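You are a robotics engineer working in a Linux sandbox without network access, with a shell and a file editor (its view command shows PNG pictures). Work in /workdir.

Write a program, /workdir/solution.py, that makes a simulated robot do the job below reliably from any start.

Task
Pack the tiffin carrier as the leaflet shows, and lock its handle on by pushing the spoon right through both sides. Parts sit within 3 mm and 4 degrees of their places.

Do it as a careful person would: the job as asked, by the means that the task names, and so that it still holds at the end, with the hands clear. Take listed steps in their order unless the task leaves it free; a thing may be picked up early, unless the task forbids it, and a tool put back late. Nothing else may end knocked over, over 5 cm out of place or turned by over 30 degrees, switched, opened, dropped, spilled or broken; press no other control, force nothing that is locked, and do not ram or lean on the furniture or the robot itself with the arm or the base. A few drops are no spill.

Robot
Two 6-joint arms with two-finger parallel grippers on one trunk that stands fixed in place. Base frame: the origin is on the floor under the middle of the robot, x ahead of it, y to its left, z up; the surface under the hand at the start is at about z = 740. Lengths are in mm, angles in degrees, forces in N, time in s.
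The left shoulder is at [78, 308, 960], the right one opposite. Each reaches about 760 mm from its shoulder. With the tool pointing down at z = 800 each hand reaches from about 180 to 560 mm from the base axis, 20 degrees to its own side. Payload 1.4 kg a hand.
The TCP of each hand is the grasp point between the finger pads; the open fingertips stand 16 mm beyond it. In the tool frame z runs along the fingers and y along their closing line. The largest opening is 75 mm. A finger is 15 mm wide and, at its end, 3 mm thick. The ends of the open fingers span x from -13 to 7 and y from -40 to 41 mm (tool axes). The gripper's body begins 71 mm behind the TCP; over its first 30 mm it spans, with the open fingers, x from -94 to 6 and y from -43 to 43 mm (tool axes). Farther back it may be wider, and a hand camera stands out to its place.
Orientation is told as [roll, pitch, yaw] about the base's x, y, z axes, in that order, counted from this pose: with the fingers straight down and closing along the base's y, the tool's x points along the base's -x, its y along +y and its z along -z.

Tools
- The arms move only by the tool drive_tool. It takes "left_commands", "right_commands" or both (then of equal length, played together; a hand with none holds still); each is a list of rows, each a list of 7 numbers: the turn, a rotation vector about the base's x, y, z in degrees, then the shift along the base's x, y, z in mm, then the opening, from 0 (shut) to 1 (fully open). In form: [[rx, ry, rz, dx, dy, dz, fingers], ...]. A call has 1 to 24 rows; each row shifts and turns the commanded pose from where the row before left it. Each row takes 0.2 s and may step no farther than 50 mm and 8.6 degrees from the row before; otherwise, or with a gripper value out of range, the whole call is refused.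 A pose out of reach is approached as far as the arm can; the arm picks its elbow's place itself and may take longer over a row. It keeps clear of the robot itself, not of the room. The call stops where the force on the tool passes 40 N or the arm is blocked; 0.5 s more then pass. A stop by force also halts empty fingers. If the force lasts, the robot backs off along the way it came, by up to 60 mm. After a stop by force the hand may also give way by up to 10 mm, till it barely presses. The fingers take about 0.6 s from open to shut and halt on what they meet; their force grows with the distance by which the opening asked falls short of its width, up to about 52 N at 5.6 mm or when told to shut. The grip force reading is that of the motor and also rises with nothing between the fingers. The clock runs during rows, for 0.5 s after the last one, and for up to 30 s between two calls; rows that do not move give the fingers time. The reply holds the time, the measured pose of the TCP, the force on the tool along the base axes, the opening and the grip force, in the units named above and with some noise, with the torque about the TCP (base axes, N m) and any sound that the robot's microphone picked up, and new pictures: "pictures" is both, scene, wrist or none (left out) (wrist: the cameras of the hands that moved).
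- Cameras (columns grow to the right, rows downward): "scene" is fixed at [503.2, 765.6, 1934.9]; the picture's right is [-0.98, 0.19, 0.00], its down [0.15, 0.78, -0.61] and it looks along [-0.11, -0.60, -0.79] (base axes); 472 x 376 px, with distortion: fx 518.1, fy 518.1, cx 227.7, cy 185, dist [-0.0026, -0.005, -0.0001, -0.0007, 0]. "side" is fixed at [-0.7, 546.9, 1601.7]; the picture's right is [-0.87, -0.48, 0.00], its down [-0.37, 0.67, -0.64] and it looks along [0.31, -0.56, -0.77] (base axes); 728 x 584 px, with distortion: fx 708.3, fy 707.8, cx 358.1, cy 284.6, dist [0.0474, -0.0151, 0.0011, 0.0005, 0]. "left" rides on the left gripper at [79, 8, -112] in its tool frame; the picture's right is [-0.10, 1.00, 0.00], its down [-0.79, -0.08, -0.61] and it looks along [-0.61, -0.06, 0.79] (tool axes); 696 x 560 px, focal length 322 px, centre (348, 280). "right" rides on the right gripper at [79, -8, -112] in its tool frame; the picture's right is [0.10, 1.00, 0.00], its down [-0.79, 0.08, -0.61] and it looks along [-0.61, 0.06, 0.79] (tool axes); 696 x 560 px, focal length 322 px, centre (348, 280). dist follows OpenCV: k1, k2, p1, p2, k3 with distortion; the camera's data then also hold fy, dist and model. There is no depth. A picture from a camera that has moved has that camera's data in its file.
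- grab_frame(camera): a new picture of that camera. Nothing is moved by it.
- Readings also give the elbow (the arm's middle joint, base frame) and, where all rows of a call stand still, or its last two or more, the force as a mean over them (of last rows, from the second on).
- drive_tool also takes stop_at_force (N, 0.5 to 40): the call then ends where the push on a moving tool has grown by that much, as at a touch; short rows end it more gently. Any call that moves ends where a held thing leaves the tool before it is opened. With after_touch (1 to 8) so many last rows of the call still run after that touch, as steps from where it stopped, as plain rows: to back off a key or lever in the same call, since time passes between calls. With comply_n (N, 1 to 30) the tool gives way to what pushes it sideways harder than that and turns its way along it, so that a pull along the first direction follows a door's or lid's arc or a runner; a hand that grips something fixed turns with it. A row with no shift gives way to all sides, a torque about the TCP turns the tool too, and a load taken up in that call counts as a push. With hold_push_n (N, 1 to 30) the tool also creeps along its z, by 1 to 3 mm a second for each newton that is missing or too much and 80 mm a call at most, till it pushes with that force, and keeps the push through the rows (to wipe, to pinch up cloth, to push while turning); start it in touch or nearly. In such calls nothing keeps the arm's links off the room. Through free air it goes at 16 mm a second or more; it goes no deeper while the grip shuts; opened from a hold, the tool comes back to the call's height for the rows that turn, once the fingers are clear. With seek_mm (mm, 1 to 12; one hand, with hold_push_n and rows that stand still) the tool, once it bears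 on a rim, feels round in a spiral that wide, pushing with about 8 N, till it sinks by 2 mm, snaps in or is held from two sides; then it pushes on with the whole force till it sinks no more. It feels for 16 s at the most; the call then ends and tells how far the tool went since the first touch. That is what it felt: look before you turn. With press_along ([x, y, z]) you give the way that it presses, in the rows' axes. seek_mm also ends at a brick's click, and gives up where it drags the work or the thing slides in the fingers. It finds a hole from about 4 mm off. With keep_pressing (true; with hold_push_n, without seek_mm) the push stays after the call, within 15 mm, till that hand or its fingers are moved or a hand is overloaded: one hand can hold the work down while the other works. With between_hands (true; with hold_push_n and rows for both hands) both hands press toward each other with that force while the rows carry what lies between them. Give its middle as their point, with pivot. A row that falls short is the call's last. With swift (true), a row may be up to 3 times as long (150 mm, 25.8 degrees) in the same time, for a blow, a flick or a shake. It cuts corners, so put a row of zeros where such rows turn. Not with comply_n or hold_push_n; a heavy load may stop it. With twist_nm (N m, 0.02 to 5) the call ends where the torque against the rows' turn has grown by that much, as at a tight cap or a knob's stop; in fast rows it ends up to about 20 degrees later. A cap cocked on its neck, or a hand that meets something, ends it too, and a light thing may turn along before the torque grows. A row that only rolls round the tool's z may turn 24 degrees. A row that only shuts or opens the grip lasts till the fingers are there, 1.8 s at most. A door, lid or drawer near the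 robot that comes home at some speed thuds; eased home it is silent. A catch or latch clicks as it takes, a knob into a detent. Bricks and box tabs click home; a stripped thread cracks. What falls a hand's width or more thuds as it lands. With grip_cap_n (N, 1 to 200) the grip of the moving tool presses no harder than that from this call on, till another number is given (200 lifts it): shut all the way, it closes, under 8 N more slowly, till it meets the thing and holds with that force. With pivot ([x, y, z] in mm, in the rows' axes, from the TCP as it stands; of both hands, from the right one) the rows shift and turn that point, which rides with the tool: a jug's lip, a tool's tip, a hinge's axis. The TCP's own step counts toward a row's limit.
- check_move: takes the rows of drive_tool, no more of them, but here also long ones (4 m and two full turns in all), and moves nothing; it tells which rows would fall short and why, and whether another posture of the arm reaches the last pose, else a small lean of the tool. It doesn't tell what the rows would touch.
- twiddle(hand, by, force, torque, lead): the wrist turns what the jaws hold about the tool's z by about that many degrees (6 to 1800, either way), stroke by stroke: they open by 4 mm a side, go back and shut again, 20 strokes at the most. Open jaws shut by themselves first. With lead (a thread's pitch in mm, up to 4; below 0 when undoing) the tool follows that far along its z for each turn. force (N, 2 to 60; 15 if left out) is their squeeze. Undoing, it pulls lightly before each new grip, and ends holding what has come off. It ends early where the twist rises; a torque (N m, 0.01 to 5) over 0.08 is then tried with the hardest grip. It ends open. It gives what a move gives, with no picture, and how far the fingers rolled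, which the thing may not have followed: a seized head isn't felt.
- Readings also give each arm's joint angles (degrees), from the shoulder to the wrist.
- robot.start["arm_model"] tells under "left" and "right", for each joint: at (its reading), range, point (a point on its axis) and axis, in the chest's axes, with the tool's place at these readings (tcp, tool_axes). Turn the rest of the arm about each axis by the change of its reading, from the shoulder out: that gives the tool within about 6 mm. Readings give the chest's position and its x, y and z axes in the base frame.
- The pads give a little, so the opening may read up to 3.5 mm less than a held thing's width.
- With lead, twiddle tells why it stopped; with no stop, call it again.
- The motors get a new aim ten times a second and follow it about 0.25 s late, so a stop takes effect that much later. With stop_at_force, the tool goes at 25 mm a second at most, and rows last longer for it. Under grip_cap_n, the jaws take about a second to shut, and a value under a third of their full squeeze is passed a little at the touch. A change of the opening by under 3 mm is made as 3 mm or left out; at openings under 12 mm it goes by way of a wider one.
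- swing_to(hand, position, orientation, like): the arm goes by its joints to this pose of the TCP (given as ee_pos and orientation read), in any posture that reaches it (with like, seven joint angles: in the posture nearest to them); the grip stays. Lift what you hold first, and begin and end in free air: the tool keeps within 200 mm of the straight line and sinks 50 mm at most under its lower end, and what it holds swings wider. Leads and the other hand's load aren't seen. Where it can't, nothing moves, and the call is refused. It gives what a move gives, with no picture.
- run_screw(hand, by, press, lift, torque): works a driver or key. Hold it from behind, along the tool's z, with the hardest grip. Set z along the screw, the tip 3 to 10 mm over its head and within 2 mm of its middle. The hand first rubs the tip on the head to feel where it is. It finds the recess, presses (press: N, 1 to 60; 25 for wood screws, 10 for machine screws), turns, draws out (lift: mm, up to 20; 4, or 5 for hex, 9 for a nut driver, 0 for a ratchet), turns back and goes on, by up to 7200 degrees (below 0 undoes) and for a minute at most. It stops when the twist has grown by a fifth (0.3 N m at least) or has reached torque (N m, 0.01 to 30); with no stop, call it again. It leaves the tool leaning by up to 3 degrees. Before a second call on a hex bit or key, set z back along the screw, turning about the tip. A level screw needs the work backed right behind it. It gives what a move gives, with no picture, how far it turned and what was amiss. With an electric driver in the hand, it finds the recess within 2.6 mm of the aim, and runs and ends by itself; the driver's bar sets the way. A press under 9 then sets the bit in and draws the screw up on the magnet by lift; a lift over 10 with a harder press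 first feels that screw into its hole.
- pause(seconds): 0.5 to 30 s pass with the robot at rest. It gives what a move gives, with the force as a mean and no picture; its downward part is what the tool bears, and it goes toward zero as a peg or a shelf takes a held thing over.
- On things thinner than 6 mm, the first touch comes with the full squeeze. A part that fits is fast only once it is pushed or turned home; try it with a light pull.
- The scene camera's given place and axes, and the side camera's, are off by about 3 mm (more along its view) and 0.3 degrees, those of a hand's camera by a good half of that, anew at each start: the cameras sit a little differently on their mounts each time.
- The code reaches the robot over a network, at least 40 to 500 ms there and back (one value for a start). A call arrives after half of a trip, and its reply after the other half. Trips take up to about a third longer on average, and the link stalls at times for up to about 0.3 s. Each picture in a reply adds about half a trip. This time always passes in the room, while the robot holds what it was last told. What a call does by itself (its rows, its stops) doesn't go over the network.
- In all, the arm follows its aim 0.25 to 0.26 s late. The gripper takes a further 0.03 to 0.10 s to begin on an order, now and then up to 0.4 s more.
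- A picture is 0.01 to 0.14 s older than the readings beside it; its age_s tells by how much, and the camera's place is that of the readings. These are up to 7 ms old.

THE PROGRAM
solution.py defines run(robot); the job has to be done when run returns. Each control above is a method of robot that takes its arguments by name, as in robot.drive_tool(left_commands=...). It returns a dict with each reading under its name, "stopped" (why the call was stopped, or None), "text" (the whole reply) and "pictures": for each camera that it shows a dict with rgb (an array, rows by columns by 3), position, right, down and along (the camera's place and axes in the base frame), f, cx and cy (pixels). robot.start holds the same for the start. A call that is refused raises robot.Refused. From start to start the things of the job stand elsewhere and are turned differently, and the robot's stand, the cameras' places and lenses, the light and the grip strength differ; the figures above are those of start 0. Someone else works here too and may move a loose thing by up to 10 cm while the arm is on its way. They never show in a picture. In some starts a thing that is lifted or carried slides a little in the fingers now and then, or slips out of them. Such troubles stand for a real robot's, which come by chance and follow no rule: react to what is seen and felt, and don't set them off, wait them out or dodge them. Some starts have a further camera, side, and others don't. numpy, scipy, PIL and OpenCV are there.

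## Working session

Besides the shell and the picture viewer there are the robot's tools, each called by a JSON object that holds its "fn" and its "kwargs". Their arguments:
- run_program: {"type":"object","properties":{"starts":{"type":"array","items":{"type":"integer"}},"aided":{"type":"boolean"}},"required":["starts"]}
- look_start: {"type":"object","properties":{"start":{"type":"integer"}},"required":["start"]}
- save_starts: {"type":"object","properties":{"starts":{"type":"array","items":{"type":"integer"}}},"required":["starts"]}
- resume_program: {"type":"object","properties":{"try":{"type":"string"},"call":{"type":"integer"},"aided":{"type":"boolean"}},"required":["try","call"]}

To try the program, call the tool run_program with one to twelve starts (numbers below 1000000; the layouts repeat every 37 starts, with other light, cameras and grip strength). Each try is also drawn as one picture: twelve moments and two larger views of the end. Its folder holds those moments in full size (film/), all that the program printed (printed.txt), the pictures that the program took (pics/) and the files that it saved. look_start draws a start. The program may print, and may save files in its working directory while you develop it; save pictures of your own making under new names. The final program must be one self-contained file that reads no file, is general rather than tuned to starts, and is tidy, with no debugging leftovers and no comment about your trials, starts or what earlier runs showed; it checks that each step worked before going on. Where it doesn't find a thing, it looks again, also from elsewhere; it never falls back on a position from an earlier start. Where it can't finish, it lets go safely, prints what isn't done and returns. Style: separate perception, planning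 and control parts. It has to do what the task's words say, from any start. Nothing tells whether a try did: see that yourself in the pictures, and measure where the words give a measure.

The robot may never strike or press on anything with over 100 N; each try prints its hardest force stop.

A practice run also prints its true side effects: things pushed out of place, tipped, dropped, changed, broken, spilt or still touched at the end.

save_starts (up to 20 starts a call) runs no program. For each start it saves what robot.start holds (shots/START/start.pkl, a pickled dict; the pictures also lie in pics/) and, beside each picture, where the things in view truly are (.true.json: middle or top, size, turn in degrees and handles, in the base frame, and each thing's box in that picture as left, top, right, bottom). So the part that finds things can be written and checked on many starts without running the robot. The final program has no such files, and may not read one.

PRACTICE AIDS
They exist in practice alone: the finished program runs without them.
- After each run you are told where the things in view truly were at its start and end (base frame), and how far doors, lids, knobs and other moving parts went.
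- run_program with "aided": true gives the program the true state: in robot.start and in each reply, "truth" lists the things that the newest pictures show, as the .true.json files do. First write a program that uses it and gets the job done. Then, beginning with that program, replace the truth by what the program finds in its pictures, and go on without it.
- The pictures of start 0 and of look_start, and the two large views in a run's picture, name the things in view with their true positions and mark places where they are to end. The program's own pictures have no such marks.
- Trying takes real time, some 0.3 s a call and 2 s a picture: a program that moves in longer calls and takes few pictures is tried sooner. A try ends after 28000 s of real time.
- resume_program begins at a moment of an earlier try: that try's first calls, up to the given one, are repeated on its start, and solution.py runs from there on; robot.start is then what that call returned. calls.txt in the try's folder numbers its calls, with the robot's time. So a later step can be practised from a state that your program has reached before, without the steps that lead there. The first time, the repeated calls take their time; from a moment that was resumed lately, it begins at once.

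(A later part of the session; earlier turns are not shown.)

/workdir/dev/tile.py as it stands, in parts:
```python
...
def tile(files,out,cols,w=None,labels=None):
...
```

```bash
cd /workdir && ls -la . dev src runs | head -100 && cat src/10_geometry.py
```

```text
.:
total 44
drwxr-xr-x  9 agent agent 4096 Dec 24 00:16 .
drwxr-xr-x 22 root  root  4096 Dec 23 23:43 ..
drwxr-xr-x  2 agent agent 4096 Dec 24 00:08 dev
drwxr-xr-x  2 agent agent 4096 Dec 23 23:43 pics
drwxr-xr-x 25 agent agent 4096 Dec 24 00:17 runs
drwxr-xr-x 42 agent agent 4096 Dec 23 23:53 shots
-rw-r--r--  1 agent agent 4362 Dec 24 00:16 solution.py
drwxr-xr-x  2 agent agent 4096 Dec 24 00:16 src
drwxr-xr-x  3 agent agent 4096 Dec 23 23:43 start0
drwxr-xr-x  2 agent agent 4096 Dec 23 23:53 v

dev:
total 588
drwxr-xr-x 2 agent agent   4096 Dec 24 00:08 .
drwxr-xr-x 9 agent agent   4096 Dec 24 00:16 ..
-rw-r--r-- 1 agent agent   3897 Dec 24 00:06 base0.py
-rw-r--r-- 1 agent agent 550729 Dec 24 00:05 cal0.pkl
-rw-r--r-- 1 agent agent   3739 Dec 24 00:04 cal0.py
-rw-r--r-- 1 agent agent   2177 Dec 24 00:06 cal1.py
-rw-r--r-- 1 agent agent    723 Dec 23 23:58 crop.py
-rw-r--r-- 1 agent agent   1131 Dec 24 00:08 ortho.py
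-rw-r--r-- 1 agent agent    581 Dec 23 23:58 show.py
-rw-r--r-- 1 agent agent    485 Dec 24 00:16 t.py
-rw-r--r-- 1 agent agent    984 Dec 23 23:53 tab.py
-rw-r--r-- 1 agent agent    789 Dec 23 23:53 tile.py
-rw-r--r-- 1 agent agent    213 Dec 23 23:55 truth.py

runs:
total 100
drwxr-xr-x 25 agent agent 4096 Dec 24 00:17 .
drwxr-xr-x  9 agent agent 4096 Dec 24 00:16 ..
drwxr-xr-x  3 agent agent 4096 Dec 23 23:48 002_start1
drwxr-xr-x  4 agent agent 4096 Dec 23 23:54 004_start0
drwxr-xr-x  4 agent agent 4096 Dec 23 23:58 005_start4
drwxr-xr-x  4 agent agent 4096 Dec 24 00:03 006_start18
drwxr-xr-x  4 agent agent 4096 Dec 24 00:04 006_start29
drwxr-xr-x  4 agent agent 4096 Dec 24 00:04 006_start4
drwxr-xr-x  4 agent agent 4096 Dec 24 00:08 007_start22
drwxr-xr-x  4 agent agent 4096 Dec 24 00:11 008_start19
drwxr-xr-x  4 agent agent 4096 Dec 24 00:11 008_start5
drwxr-xr-x  4 agent agent 4096 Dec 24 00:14 009_start19
drwxr-xr-x  4 agent agent 4096 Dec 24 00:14 009_start5
drwxr-xr-x  4 agent agent 4096 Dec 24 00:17 010_start11
drwxr-xr-x  4 agent agent 4096 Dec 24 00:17 010_start13
drwxr-xr-x  4 agent agent 4096 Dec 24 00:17 010_start17
drwxr-xr-x  4 agent agent 4096 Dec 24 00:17 010_start20
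drwxr-xr-x  4 agent agent 4096 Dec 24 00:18 010_start24
drwxr-xr-x  4 agent agent 4096 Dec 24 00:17 010_start25
drwxr-xr-x  4 agent agent 4096 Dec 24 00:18 010_start3
drwxr-xr-x  4 agent agent 4096 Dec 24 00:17 010_start31
drwxr-xr-x  4 agent agent 4096 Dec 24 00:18 010_start33
drwxr-xr-x  4 agent agent 4096 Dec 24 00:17 010_start34
drwxr-xr-x  4 agent agent 4096 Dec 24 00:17 010_start36
drwxr-xr-x  4 agent agent 4096 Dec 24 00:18 010_start8

src:
total 20
drwxr-xr-x 2 agent agent 4096 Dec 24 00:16 .
drwxr-xr-x 9 agent agent 4096 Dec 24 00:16 ..
-rw-r--r-- 1 agent agent 9094 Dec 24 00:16 10_geometry.py
"""Packs the tiffin carrier and locks its handle on with the spoon.

Perception fits outline models of the parts to the hand cameras' pictures; one
Kalman filter holds the places of the parts and the errors of both arms.
Planning searches for grasps and paths that are in reach and clear of the room.
Control drives the soft arms along them and checks each step by sight.

Lengths are in mm and angles in degrees. Poses are 4 x 4 matrices. A twist is
a small turn and shift [rx, ry, rz, dx, dy, dz], with the turn in radians.
"""
import itertools

import cv2
import numpy as np
from scipy.spatial import ConvexHull
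from scipy.spatial.transform import Rotation

# =============================================================================
# Geometry
# =============================================================================

DEG = np.pi / 180
UP = np.array([0.0, 0.0, 1.0])


def pose(shift=(0, 0, 0), turn=(0, 0, 0)):
    """The pose with this origin and this rotation vector."""
    result = np.eye(4)
    result[:3, :3] = cv2.Rodrigues(np.asarray(turn, float) * DEG)[0]
    result[:3, 3] = shift
    return result


def yawed(angle):
    return pose(turn=(0, 0, angle))


def shifted(place, shift):
    """The pose moved along the base axes."""
    result = place.copy()
    result[..., :3, 3] += shift
    return result


def inverse(place):
    result = np.eye(4)
    result[:3, :3] = place[:3, :3].T
    result[:3, 3] = -place[:3, 3] @ place[:3, :3]
    return result


def apply(place, points):
    return np.asarray(points, float) @ place[:3, :3].T + place[:3, 3]


def turn_of(matrix):
    return Rotation.from_matrix(matrix[:3, :3]).as_rotvec() / DEG


def yaw_of(place):
    return np.arctan2(place[1, 0], place[0, 0]) / DEG


def tilt_of(place):
    return np.arccos(np.clip(place[2, 2], -1, 1)) / DEG


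def unit(vectors):
    return vectors / (np.linalg.norm(vectors, axis=-1, keepdims=True) + 1e-12)


def twisted(twist):
    return pose(twist[3:], twist[:3] / DEG)


def adjoint(place):
    """Takes a twist in the pose's own axes to the same twist in its parent's."""
    result = np.zeros((6, 6))
    result[:3, :3] = result[3:, 3:] = place[:3, :3]
    result[3:, :3] = np.cross(place[:3, 3], place[:3, :3].T).T
    return result


def spread(tilt, yaw, level, height):
    """Standard deviations of a twist."""
    return np.array([tilt * DEG, tilt * DEG, yaw * DEG, level, level, height])


def between(start, end, step, turn_step=5.0):
    """Evenly spaced poses on the straight way from start to end, without start."""
    shift = end[:3, 3] - start[:3, 3]
    turn = turn_of(end[:3, :3] @ start[:3, :3].T)
    count = int(max(np.linalg.norm(shift) / step, np.linalg.norm(turn) / turn_step)) + 1
    shares = np.arange(1, count + 1)[:, None] / count
    result = np.tile(np.eye(4), (count, 1, 1))
    result[:, :3, :3] = Rotation.from_rotvec(shares * turn * DEG).as_matrix() @ start[:3, :3]
    result[:, :3, 3] = start[:3, 3] + shares * shift
    return result


class Hull:
    """A convex solid."""

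    def __init__(self, corners):
        self.corners = np.array(corners, float)
        self.planes = np.unique(ConvexHull(self.corners).equations.round(5), axis=0)

    def distance(self, points):
        return (points @ self.planes[:, :3].T + self.planes[:, 3]).max(axis=-1)

    def hides(self, eye, points, margin):
        """Whether the solid, grown by margin, lies between the eye and each point."""
        at_eye = self.planes[:, :3] @ eye + self.planes[:, 3] - margin
        rate = (points - eye) @ self.planes[:, :3].T + 1e-9
        share = -at_eye / rate
        enters = np.where(rate < 0, share, 0).max(axis=1)
        leaves = np.where(rate > 0, share, 1).min(axis=1)
        return np.maximum(enters, 0) < np.minimum(leaves, 1)


class Box(Hull):
    def __init__(self, xs, ys, zs):
        super().__init__(list(itertools.product(xs, ys, zs)))
        self.middle = self.corners.mean(axis=0)
        self.half = np.ptp(self.corners, axis=0) / 2

    def distance(self, points):
        out = np.abs(points - self.middle) - self.half
        return np.linalg.norm(np.maximum(out, 0), axis=-1) + np.minimum(out.max(axis=-1), 0)


class Tube:
    """A round wall about the z axis, or a full cylinder where inner is 0."""

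    def __init__(self, inner, outer, bottom, top):
        self.inner, self.outer = inner or -outer, outer
        self.bottom, self.top = bottom, top

    def distance(self, points):
        radius, z = np.hypot(points[..., 0], points[..., 1]), points[..., 2]
        across = np.maximum(self.inner - radius, radius - self.outer)
        along = np.maximum(self.bottom - z, z - self.top)
        return (np.hypot(np.maximum(across, 0), np.maximum(along, 0))
                + np.minimum(np.maximum(across, along), 0))

    def hides(self, eye, points, margin):
        ray = points - eye + 1e-9
        levels = np.array([[self.bottom - margin], [self.top + margin]])
        first, last = np.sort(np.clip((levels - eye[2]) / ray[:, 2], 0, 1), axis=0)
        nearest = np.clip(-(ray[:, :2] @ eye[:2]) / (ray[:, :2] ** 2).sum(axis=1), first, last)
        radii = [np.linalg.norm(eye[:2] + s[:, None] * ray[:, :2], axis=1)
                 for s in (first, last, nearest)]
        return ((first < last) & (radii[2] < self.outer + margin)
                & (np.maximum(radii[0], radii[1]) > self.inner - margin))


class Chain:
    """The kinematics of one arm: a swivel, three parallel joints, and a wrist of two."""

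    JOINTS = [0, 1, 3, 4, 5, 6]
    LINK_MASSES = np.array([1.4, 1.0, 0.45, 0.4, 0.7])

    def __init__(self, model, chest):
        self.points = np.array(model["point"])[self.JOINTS] + chest
        self.axes = unit(np.array(model["axis"])[self.JOINTS])
        self.limits = np.array(model["range"])[self.JOINTS]
        self.zero = np.array(model["at"])[self.JOINTS]
        self.tool = pose(np.array(model["tcp"]) + chest, turn_of(np.array(model["tool_axes"]).T))
        # Restate the model in the square posture: upper arm up, forearm ahead, tool down.
        square = np.array([0.0, 0.0, 90.0, 90.0, 90.0, 0.0])
        self.tool, self.points, self.axes = self.forward(square)
        self.zero = square
        self.wrist = np.r_[self.points[5, :2], self.points[4, 2]]

    def forward(self, joints):
        """The tool's pose, and a point on each joint's axis with its direction."""
        moved, points, axes = np.eye(4), [], []
        for point, axis, angle in zip(self.points, self.axes, joints - self.zero):
            points.append(apply(moved, point))
            axes.append(moved[:3, :3] @ axis)
            turn = pose(turn=axis * angle)
            turn[:3, 3] = point - turn[:3, :3] @ point
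            moved = moved @ turn
        return moved @ self.tool, np.array(points), np.array(axes)

    def weight_torques(self, joints, load=0.0, load_at=(0, 0, 0)):
        """The torques (N m) that the arm's weight and a load (kg) put on the joints."""
        tool, points, axes = self.forward(joints)
        middles = np.array([points[1:3].mean(axis=0), points[2:4].mean(axis=0), points[4],
                            points[5], points[5] + 40 * tool[:3, 2], apply(tool, load_at)])
        weights = -9.81e-3 * np.r_[self.LINK_MASSES, load][:, None] * UP
        return np.array([axes[j] @ np.cross(middles - points[j], weights)[max(j - 1, 0):].sum(0)
                         for j in range(6)])

    def solve(self, tools):
        """Joint angles for a stack of tool poses, and how far each is from a limit."""
        turns = tools[:, :3, :3]
        wrist = tools[:, :3, 3] + turns @ apply(inverse(self.tool), self.wrist) - self.points[0]
        swivel = np.arctan2(wrist[:, 1], wrist[:, 0])
        ahead = np.c_[np.cos(swivel), np.sin(swivel), 0 * swivel]
        aside = np.cross(UP, ahead)
        fingers = turns[:, :, 2]
        lean = np.arcsin(np.clip((fingers * aside).sum(axis=1), -1, 1))
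        pitch = np.arctan2((fingers * ahead).sum(axis=1), -fingers[:, 2])
        roll = np.arctan2((turns[:, :, 0] * aside).sum(axis=1),
                          (turns[:, :, 1] * aside).sum(axis=1))
        # In the arm's plane, a point is the complex number: height + i * reach.
        links = np.diff(np.vstack([self.points[:4], self.wrist]), axis=0)
        shoulder, upper, fore, hand = links[:, 2] + 1j * links[:, 0]
        span = (wrist[:, 2] + 1j * np.hypot(wrist[:, 0], wrist[:, 1])
                - shoulder - hand * np.exp(-1j * pitch))
        cosine = (abs(span) ** 2 - abs(upper) ** 2 - abs(fore) ** 2) / (2 * abs(upper * fore))
        bend = np.arccos(np.clip(cosine, -1, 1))
        second = np.angle(span / (abs(upper) + abs(fore) * np.exp(1j * bend)) / upper)
        third = bend - np.angle(fore / upper)
        angles = np.c_[swivel, second, third, -pitch - second - third, lean, -roll] / DEG
        joints = self.zero + angles * np.sign(self.axes.sum(axis=1))
        room = np.minimum(joints - self.limits[:, 0], self.limits[:, 1] - joints).min(axis=1)
        return joints, np.minimum(room, (abs(upper) + abs(fore) - abs(span) - 2) / 3)
```

```bash
cd /workdir && cat dev/base0.py dev/cal0.py dev/cal1.py dev/show.py dev/crop.py dev/tile.py dev/truth.py
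```

```text
import numpy as np, pickle, cv2
from scipy.spatial.transform import Rotation as Rot
R0=np.diag([-1.,1,-1])
def rv(v): return Rot.from_rotvec(np.radians(np.asarray(v,float))).as_matrix()
def rvec(R): return np.degrees(Rot.from_matrix(R).as_rotvec())
def rpy(r,p,y): return Rot.from_euler('xyz',[r,p,y],degrees=True).as_matrix()@R0
def torpy(R): return Rot.from_matrix(R@R0).as_euler('xyz',degrees=True)
class Kin:
    def __init__(s,m,chest):
        k=[0,1,3,4,5,6]
        s.at=np.array(m['at'])[k]; s.rng=np.array(m['range'])[k]
        s.pt=np.array(m['point'])[k]+chest; s.ax=np.array(m['axis'])[k]
        s.ax/=np.linalg.norm(s.ax,axis=1)[:,None]
        s.tcp=np.array(m['tcp'])+chest; u,_,v=np.linalg.svd(np.array(m['tool_axes']).T); s.R=u@v
    def fk(s,q,full=False):
        R=np.eye(3);t=np.zeros(3);P=[];A=[]
        for i in range(6):
            P.append(R@s.pt[i]+t);A.append(R@s.ax[i])
            Ri=rv(s.ax[i]*(q[i]-s.at[i]))
            t=t+R@(s.pt[i]-Ri@s.pt[i]);R=R@Ri
        if full: return R@s.tcp+t,R@s.R,np.array(P),np.array(A)
        return R@s.tcp+t,R@s.R
    def ik(s,p,R,q=None):
        q=np.array(s.at if q is None else q,float)
        for _ in range(60):
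            pp,RR,P,A=s.fk(q,True)
            e=np.r_[p-pp,np.radians(rvec(R@RR.T))*200]
            if np.linalg.norm(e)<0.05: break
            J=np.vstack([np.cross(A,pp-P).T,A.T*200])
            d=np.degrees(np.linalg.solve(J.T@J+25*np.eye(6),J.T@e))
            d*=min(1,20/abs(d).max())
            q=np.clip(q+d,s.rng[:,0],s.rng[:,1])
        return q,np.linalg.norm(e)
class X:
    def __init__(s,robot):
        s.r=robot; s.last=robot.start; s.log=[]
        s.cmd={h:s.pose(h) for h in('left','right')}
        s.g={h:min(1,robot.start[h+'_gripper_width']/75) for h in('left','right')}
        s.rec('start',robot.start)
    def rec(s,tag,d):
        s.last={**s.last,**d}
        s.log.append((tag,{h:(c[0].copy(),c[1].copy()) for h,c in s.cmd.items()},d))
    def save(s): pickle.dump(s.log,open('log.pkl','wb'))
    def pose(s,h): return np.array(s.last[h+'_ee_pos']),rpy(*s.last[h+'_orientation'])
    def move(s,h,p=None,R=None,g=None,step=40,astep=7,hold=0,tag='',**kw):
        p0,Ra=s.cmd[h]
        p=p0 if p is None else np.array(p,float); R=Ra if R is None else R
        if g is not None: s.g[h]=g
        w=rvec(R@Ra.T)
        n=int(max(1,np.ceil(np.linalg.norm(p-p0)/step),np.ceil(np.linalg.norm(w)/astep)))
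        rows=[[*(w/n),*((p-p0)/n),s.g[h]]]*n+[[0]*6+[s.g[h]]]*hold
        rows=[[float(x) for x in r] for r in rows]
        for i in range(0,len(rows),24):
            d=s.r.drive_tool(**{h+'_commands':rows[i:i+24]},**kw)
            if d['stopped']: break
        s.cmd[h]=(p,R); s.rec('move '+tag,d)
        pm,Rm=s.pose(h)
        print(h,tag,'t',d['time'],'cmd',p.round(1),torpy(R).round(1),'err',(pm-p).round(1),rvec(Rm@R.T).round(1),'F',d[h+'_contact_force'],'w',d[h+'_gripper_width'],d[h+'_grasp_force'],d['stopped'] or '',file=open('moves.txt','a'))
        if d['stopped']: print(d['text']); s.cmd[h]=(pm,Rm)
        return d
    def pic(s,c,tag=''):
        d=s.r.grab_frame(camera=c); s.rec('pic '+tag,d); return d
def things(d): return {t['name']:t for t in d['truth']}
def tool(az,tilt,spin=0):
    "fingers lean by tilt toward azimuth az; spin about the fingers"
    return rv([0,0,az])@rv([0,-tilt,0])@rv([0,0,spin])@R0
def go(x,h,p,R,**kw):
    if not hasattr(x,'K'): x.K={a:Kin(x.r.start['arm_model'][a],np.array(x.r.start['chest position'])) for a in('left','right')}
    q=np.array(x.last[h+'_joint angles'])[[0,1,3,4,5,6]]
    p0,Ra=x.cmd[h]; w=rvec(R@Ra.T); p=np.array(p,float)
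    for t in np.linspace(0.1,1,10):
        q,e=x.K[h].ik(p0+t*(p-p0),rv(t*w)@Ra,q)
        if e>0.5 or q[2]<19 or (q<x.K[h].rng[:,0]+2).any() or (q>x.K[h].rng[:,1]-2).any():
            print('UNREACHABLE',h,p,t,q.round(),e); return None
    return x.move(h,p,R,**kw)
import sys; sys.path.insert(0,'/workdir/dev')
from base0 import *
from scipy.optimize import least_squares
from tile import tile
np.set_printoptions(precision=2,suppress=True,linewidth=200,sign=' ',floatmode='fixed')
def campose(p):
    u,_,v=np.linalg.svd(np.array([p['right'],p['down'],p['along']]).T); return np.array(p['position']),u@v
def proj(P,c,R,p):
    X=(P-c)@R; return X[:,:2]/np.maximum(X[:,2:],1)*p['f']+[p['cx']-.5,p['cy']-.5]
def circ(c,r,n=72):
    a=np.linspace(0,2*np.pi,n,endpoint=False); return np.array(c)+r*np.c_[np.cos(a),np.sin(a),0*a]
def samp(im,u): return cv2.remap(im,u[...,0].astype('f4'),u[...,1].astype('f4'),cv2.INTER_LINEAR)
def handmask(L,h):
    ims=np.array([d['pictures'][h]['rgb'].max(2) for t,c,d in L if h in d.get('pictures',{})])
    m=(np.percentile(ims,85,axis=0)<85).astype(np.uint8); m[400:]=1
    return cv2.dilate(m,np.ones((9,9)))
def fit(p,rings,mask):
    c0,Ra=campose(p); g=np.sqrt(p['rgb'].min(2).astype('f4')/255)
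    th=cv2.morphologyEx(g,cv2.MORPH_TOPHAT,np.ones((7,7)))*(1-mask); th=cv2.GaussianBlur(np.minimum(th,.15),(0,0),2.5)
    P=np.vstack([circ(*r) for r in rings]); best=[]
    piv=c0+Ra[:,2]*137
    def pose(x): 
        D=Ra@rv(x[:3])@Ra.T; return piv+D@(c0-piv)+x[3:6],D@Ra
    for a in np.arange(-9,9.1,1.5):
      for b in np.arange(-9,9.1,1.5):
        for e in np.arange(-6,6.1,1.5):
            u=proj(P,*pose(np.r_[a,b,e,0,0,0]),p); 
            o=np.array([[i,j] for i in(-12,-6,0,6,12) for j in(-12,-6,0,6,12)])
            s=samp(th,u[None]+o[:,None]).sum(1); k=s.argmax()
            best.append((s[k],a,b,e,*(-Ra@np.r_[o[k],0]*1.0)))
    x=np.array(max(best)[1:])
    g=cv2.GaussianBlur(g,(0,0),.6)
    for rng in (8,5,3,2,2):
        u=proj(P,*pose(x),p); u2=proj(np.vstack([np.roll(circ(*r),1,0) for r in rings]),*pose(x),p)-proj(np.vstack([np.roll(circ(*r),-1,0) for r in rings]),*pose(x),p)
        n=u2[:,::-1]*[1,-1]; n/=np.linalg.norm(n,axis=1)[:,None]+1e-9
        ok=(u>6).all(1)&(u<[690,400]).all(1)&(samp(mask,u[None])[0]==0)
        s=np.arange(-rng,rng+.1,.25); w=(1.25*p['f']/np.linalg.norm(P-c0,axis=1)+1.2)[:,None,None]
        U=u[:,None]+s[None,:,None]*n[:,None]
        m,a,b=samp(g,U),samp(g,U+w*n[:,None]),samp(g,U-w*n[:,None])
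        r=m-(a+b)/2; k=r.argmax(1); i=np.arange(len(k))
        ok&=(m-np.maximum(a,b))[i,k]>0.03
        if ok.sum()<20: return None
        t=U[i,k]
        f=lambda x: np.r_[((proj(P,*pose(x),p)-t)*n).sum(1)[ok],x[:3]/20,x[3:]/40]
        sol=least_squares(f,x,loss='cauchy',f_scale=rng/5); x=sol.x
    J=sol.jac; sd=np.sqrt(np.diag(np.linalg.inv(J.T@J)))*0.3
    return pose(x),ok.reshape(len(rings),-1).sum(1),np.median(abs(sol.fun)),sd,proj(P,*pose(x),p)
if __name__=='__main__':
  out={}
  for s in (4,18,29):
    L=pickle.load(open(f'runs/006_start{s}/log.pkl','rb')); T=things(L[0][2])
    M={h:handmask(L,h) for h in('left','right')}
    if s==4: L+=pickle.load(open(f'runs/005_start{s}/log.pkl','rb'))
    rings=[([*t['centre'][:2],783.5],51.8) for n,t in T.items() if n.endswith(' tin')]+[([*t['centre'][:2],765.5],20.3) for n,t in T.items() if n.endswith('cup')]
    for h in('right','left'):
      last={}
      for t,c,d in L:
        last={**last,**d}
        if h not in d.get('pictures',{}): continue
        p=d['pictures'][h]; r=fit(p,rings,M[h])
        if r is None: continue
        (cc,R),n,e,sd,u=r; c0,Ra=campose(p); D=R@Ra.T; tcp=np.array(last[h+'_ee_pos'])
        dt=cc+D@(tcp-c0)-tcp
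        if s==4: print(s,h[0],n.sum(),round(e,2),rvec(D),dt,sd[:3].max().round(2),sd[3:].max().round(2))
        out.setdefault((s,h),[]).append(dict(D=D,dt=dt,e=e,n=n,sd=sd,last={k:v for k,v in last.items() if k!='pictures'},cmd=c[h],cam=(c0,Ra)))
  pickle.dump(out,open('dev/cal0.pkl','wb'))
from cal0 import *
D=pickle.load(open('dev/cal0.pkl','rb'))
def grav(K,q):
    p,R,P,A=K.fk(q,True)
    ms=[(1,1.4,(P[1]+P[2])/2),(2,1.0,(P[2]+P[3])/2),(3,.45,P[4]),(4,.4,P[5]),(5,.7,P[5]+R[:,2]*40)]
    return np.array([sum(A[j]@np.cross(c-P[j],[0,0,-9.81*m])/1000 for k,m,c in ms if k>=j) for j in range(6)])
for (s,h),rows in D.items():
    K=Kin(rows[0]['last']['arm_model'][h],np.array([0,0,960.]))
    rows=[r for r in rows if r['e']<0.3 and r['n'].sum()>120]
    B={};y=[]
    for r in rows:
        l=r['last']; q=np.array(l[h+'_joint angles'])[[0,1,3,4,5,6]]
        dq=K.ik(*r['cmd'],q)[0]-q; g=grav(K,q); p,R,P,A=K.fk(q,True)
        J=np.vstack([A.T,np.radians(np.cross(A,p-P).T)]);Z=np.zeros((3,3));I=np.eye(3)
        for k,v in dict(off=J*3,flex=J*g*.5,back=J*np.tanh(dq/.15)*.3,gback=J*np.tanh(g/.1)*.3,gain=J*(q-K.at)/50,
            mount=np.block([[R*.2,Z],[np.radians(np.cross(R.T,p-r['cam'][0]).T)*.2,R*2]]),
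            toolt=np.vstack([Z,R*10]),toolr=np.vstack([R*3,Z]),baset=np.vstack([Z,I*10]),baser=np.vstack([I,np.radians(np.cross(I,p-P[0]).T)]),
            length=np.vstack([np.zeros((3,5)),(np.diff(P,axis=0)/np.linalg.norm(np.diff(P,axis=0),axis=1)[:,None]).T*5])).items(): B.setdefault(k,[]).append(v)
        y.append(np.r_[rvec(r['D']),r['dt']])
    y=np.concatenate(y);w=np.tile(1/np.r_[[.15]*3,[.7]*3],len(rows))
    print(s,h,len(rows))
    for use in ['off mount flex back','off mount flex back baset','off mount flex back toolt','off mount flex back gain','off mount flex back length','off mount flex back baset gback','off mount flex back baset gback baser','off mount flex back baset gback gain']:
        Bs=[np.vstack(B[k]) for k in use.split()];A=np.hstack(Bs);ww=w.copy()
        for it in range(8):
            Aw=A*ww[:,None]; x=np.linalg.solve(Aw.T@Aw+np.eye(A.shape[1]),Aw.T@(y*ww)); e=A@x-y; ww=w/np.sqrt(1+(e*w/3)**2)
        print('  ',np.sqrt((e.reshape(-1,6)**2).mean(0)),use)
        if use.endswith('gback'):
            sc=dict(off=3,flex=.5,back=.3,gback=.3,mount=np.r_[[.2]*3,[2]*3],baset=10)
            print('      ',*[f'{k}{(v*sc[k])}' for k,v in zip(use.split(),np.split(x,np.cumsum([b.shape[1] for b in Bs])))])
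import sys,cv2,glob,numpy as np
sys.path.insert(0,'/workdir/dev')
from tile import tile
# show.py run cols w n1 n2 ... (wrist pics are rotated upright, gripper body cropped)
run=glob.glob(f'/workdir/runs/{int(sys.argv[1]):03d}_*')[0]
cols,w=int(sys.argv[2]),int(sys.argv[3])
ims=[];lab=[]
for n in sys.argv[4:]:
    for f in sorted(glob.glob(f'{run}/pics/{int(n):03d}_*.png')):
        m=cv2.imread(f)
        if 'left' in f or 'right' in f: m=np.ascontiguousarray(m[:420][::-1,::-1])
        ims.append(m);lab.append(f.split('/')[-1][:-4])
tile(ims,'/workdir/v/a.png',cols,w,lab)
import sys,cv2,glob,numpy as np
sys.path.insert(0,'/workdir/dev')
from tile import tile
# crop.py run cols w  n,cx,cy,half ...   (cx,cy in the upright picture of 696x420)
run=glob.glob(f'/workdir/runs/{int(sys.argv[1]):03d}_*')[0]
cols,w=int(sys.argv[2]),int(sys.argv[3])
ims=[];lab=[]
for a in sys.argv[4:]:
    n,cx,cy,hf=map(int,a.split(','))
    f=sorted(glob.glob(f'{run}/pics/{n:03d}_*.png'))[0]
    m=cv2.imread(f)
    if 'left' in f or 'right' in f: m=np.ascontiguousarray(m[:420][::-1,::-1])
    m=cv2.getRectSubPix(m,(2*hf,2*hf),(cx-.5,cy-.5))
    lo,hi=np.percentile(m,[0.2,99.5]); m=(np.clip((m-lo)/(hi-lo),0,1)**0.8*255).astype(np.uint8)
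    ims.append(m);lab.append(a)
tile(ims,'/workdir/v/a.png',cols,w,lab)
import sys,cv2,numpy as np
def tile(files,out,cols,w=None,labels=None):
    ims=[cv2.imread(f) if isinstance(f,str) else f for f in files]
    if w is None: w=ims[0].shape[1]
    h=int(ims[0].shape[0]*w/ims[0].shape[1])
    o=[]
    for i,m in enumerate(ims):
        m=cv2.resize(m,(w,h),interpolation=cv2.INTER_AREA if w<m.shape[1] else cv2.INTER_CUBIC)
        if labels: cv2.putText(m,str(labels[i]),(4,16),0,0.5,(0,255,255),1)
        o.append(m)
    while len(o)%cols: o.append(np.zeros_like(o[0]))
    cv2.imwrite(out,np.vstack([np.hstack(o[i:i+cols]) for i in range(0,len(o),cols)]))
if __name__=='__main__':
    out,cols,w=sys.argv[1],int(sys.argv[2]),int(sys.argv[3])
    fs=sys.argv[4:]
    tile(fs,out,cols,w,['/'.join(f.replace('pics/','').split('/')[-2:])[:-4] for f in fs])
import json,glob
def truth(s):
    th={}
    for k in (s%37,s%37+37):
      for f in glob.glob(f'/workdir/shots/{k}/pics/*.true.json'):
        for t in json.load(open(f))['things']: th[t['name']]=t
    return th
```

```bash
cd /workdir && python3 - <<'E'
import sys,cv2,glob,numpy as np
sys.path.insert(0,'dev')
from tile import tile
ims=[];lab=[]
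for r in ('010_start3',):
    for f in sorted(glob.glob(f'runs/{r}/pics/*.png')):
        if '000_' in f: continue
        m=cv2.imread(f); m=np.ascontiguousarray(m[:420][::-1,::-1]); ims.append(m);lab.append(f.split('/')[-1])
tile(ims,'v/a.png',2,696,lab)
E
```

```text
(no output)
```

View /workdir/v/a.png

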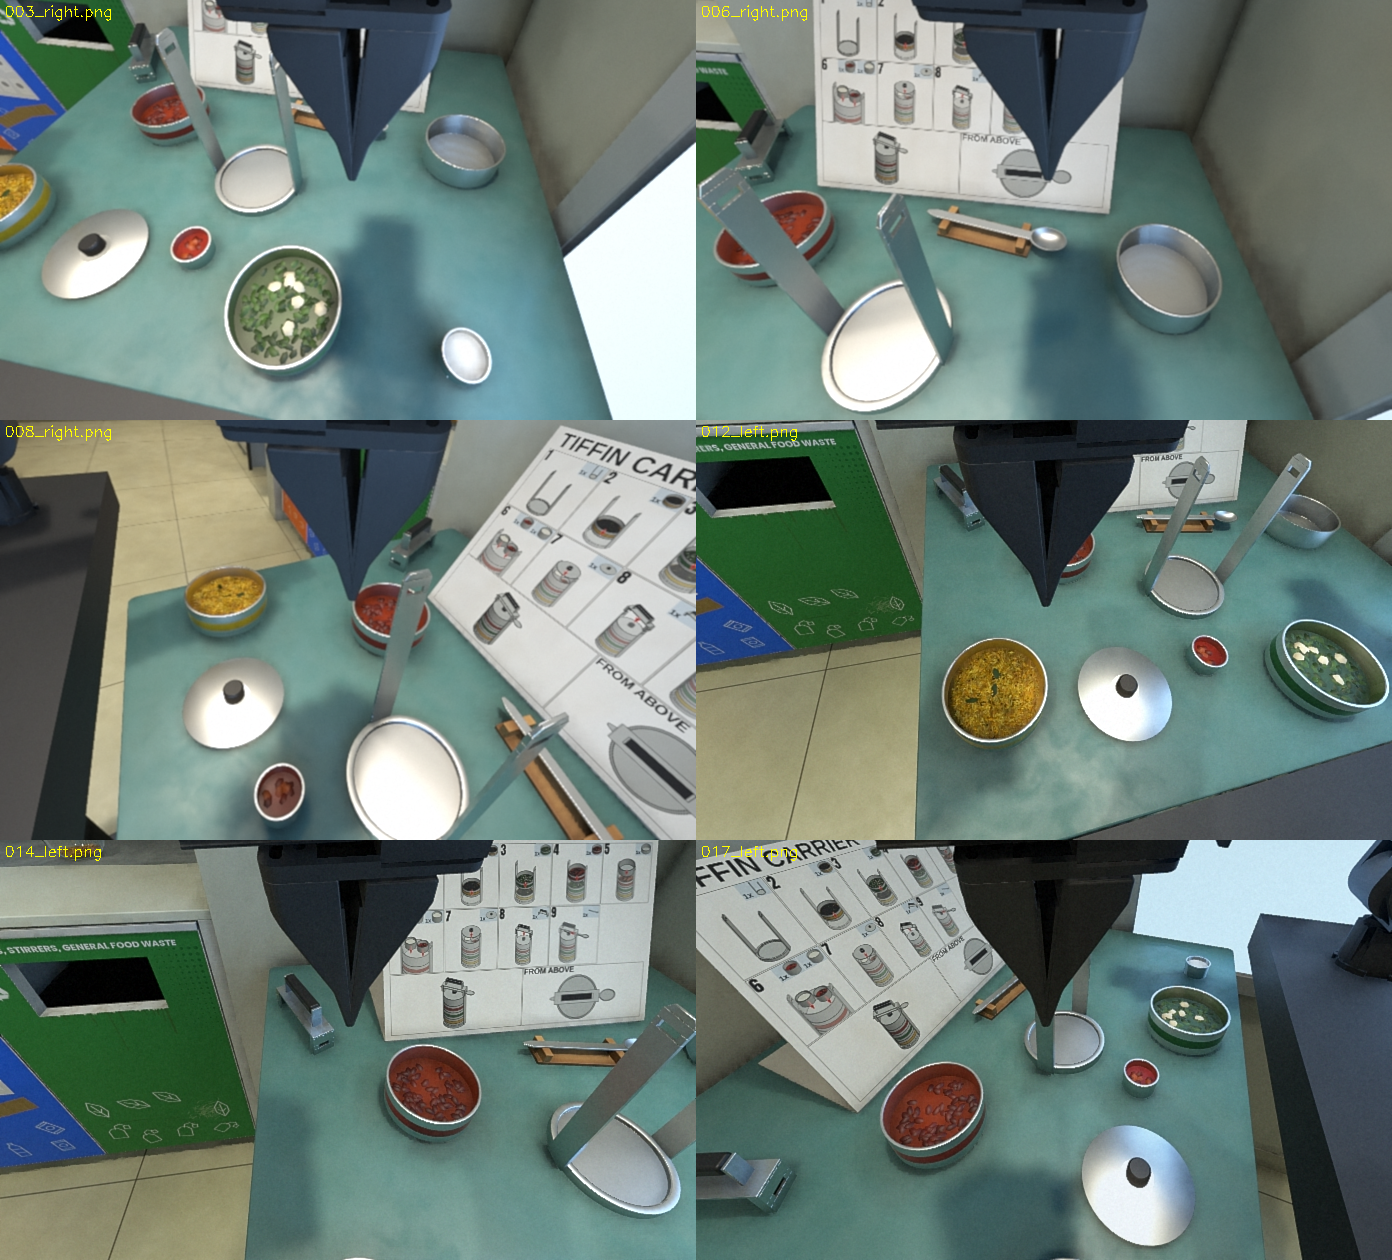

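View /workdir/start0/pics/000_side.png

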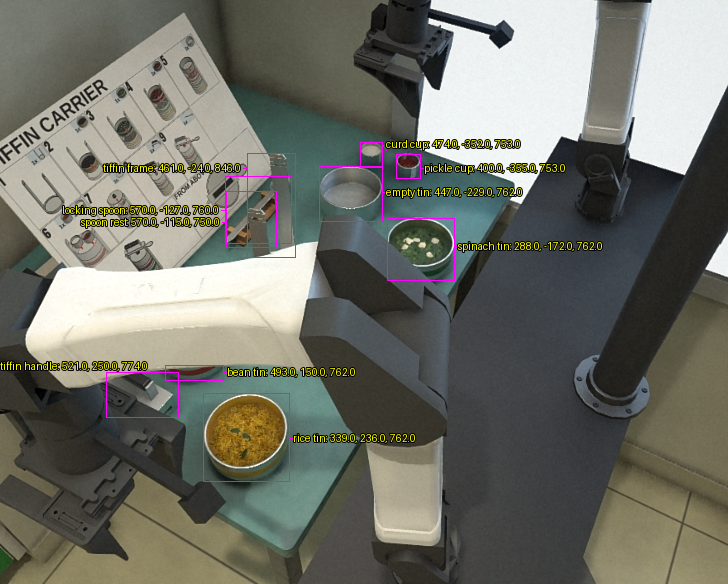

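```bash
cd /workdir && ls runs/005_start4/pics | grep png | tr '\n' ' '; python3 dev/show.py 5 3 560 2 4 6 8 10 12 14 17 28 30 32 34 36 38 40 42 44 46 48 51
```

```text
000_left.png 000_right.png 000_scene.png 000_side.png 002_left.png 004_left.png 007_left.png 009_left.png 012_left.png 014_left.png 017_left.png 019_left.png 022_left.png 024_left.png 028_left.png 030_left.png 034_right.png 036_right.png 039_right.png 041_right.png 044_right.png 046_right.png 049_right.png 051_right.png 055_right.png 057_right.png 
```

View /workdir/v/a.png

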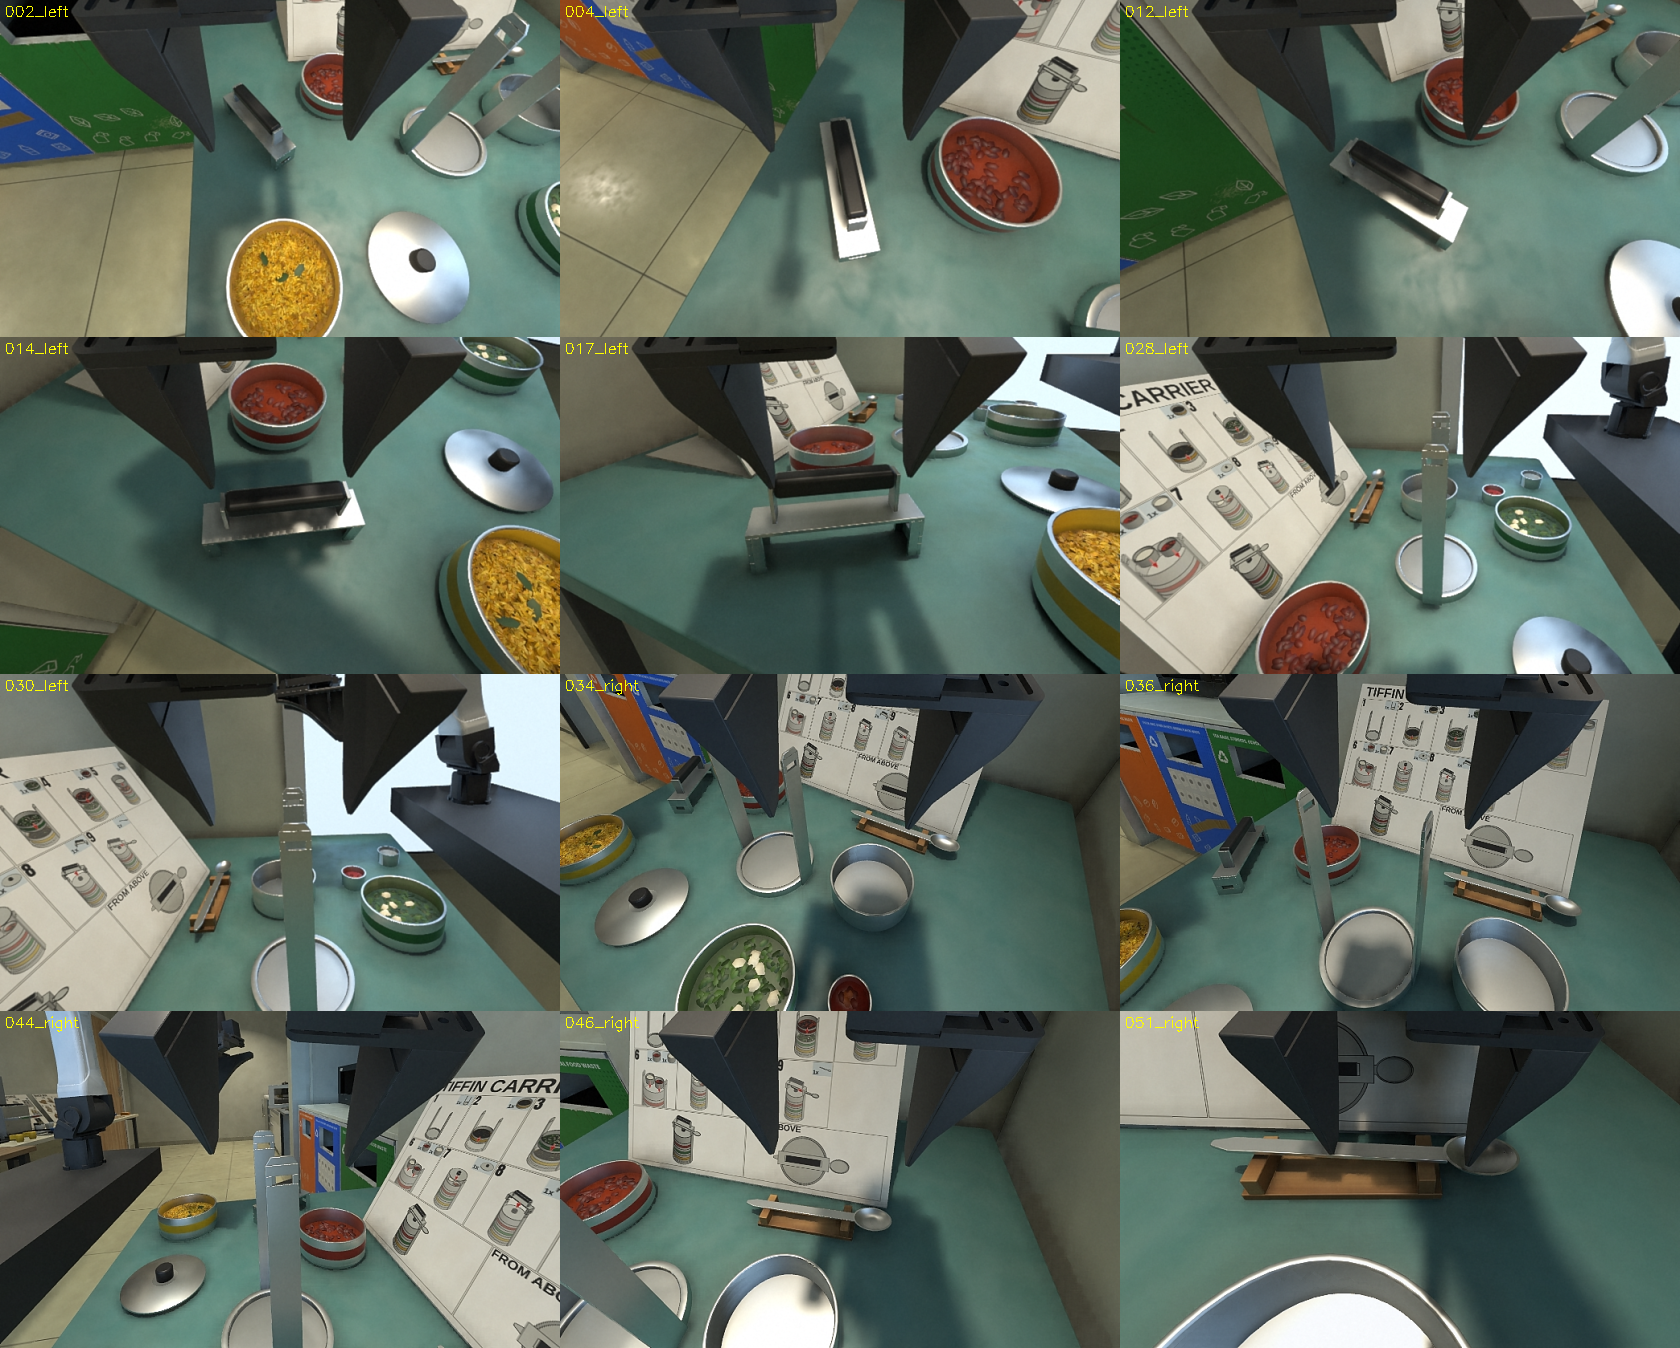

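```bash
cd /workdir && python3 - <<'E'
import sys,cv2,glob,numpy as np
sys.path.insert(0,'dev')
from tile import tile
ims=[];lab=[]
for s in (8,11,13,17,20,24,25,31,33,34,36,3):
    fs=[f for f in sorted(glob.glob(f'runs/010_start{s}/pics/*.png')) if '000_' not in f]
    for f in (fs[0],fs[3]):
        m=cv2.imread(f); m=np.ascontiguousarray(m[:420][::-1,::-1]); ims.append(m);lab.append(str(s)+' '+f.split('/')[-1])
tile(ims,'v/a.png',4,440,lab)
E
```

```text
(no output)
```

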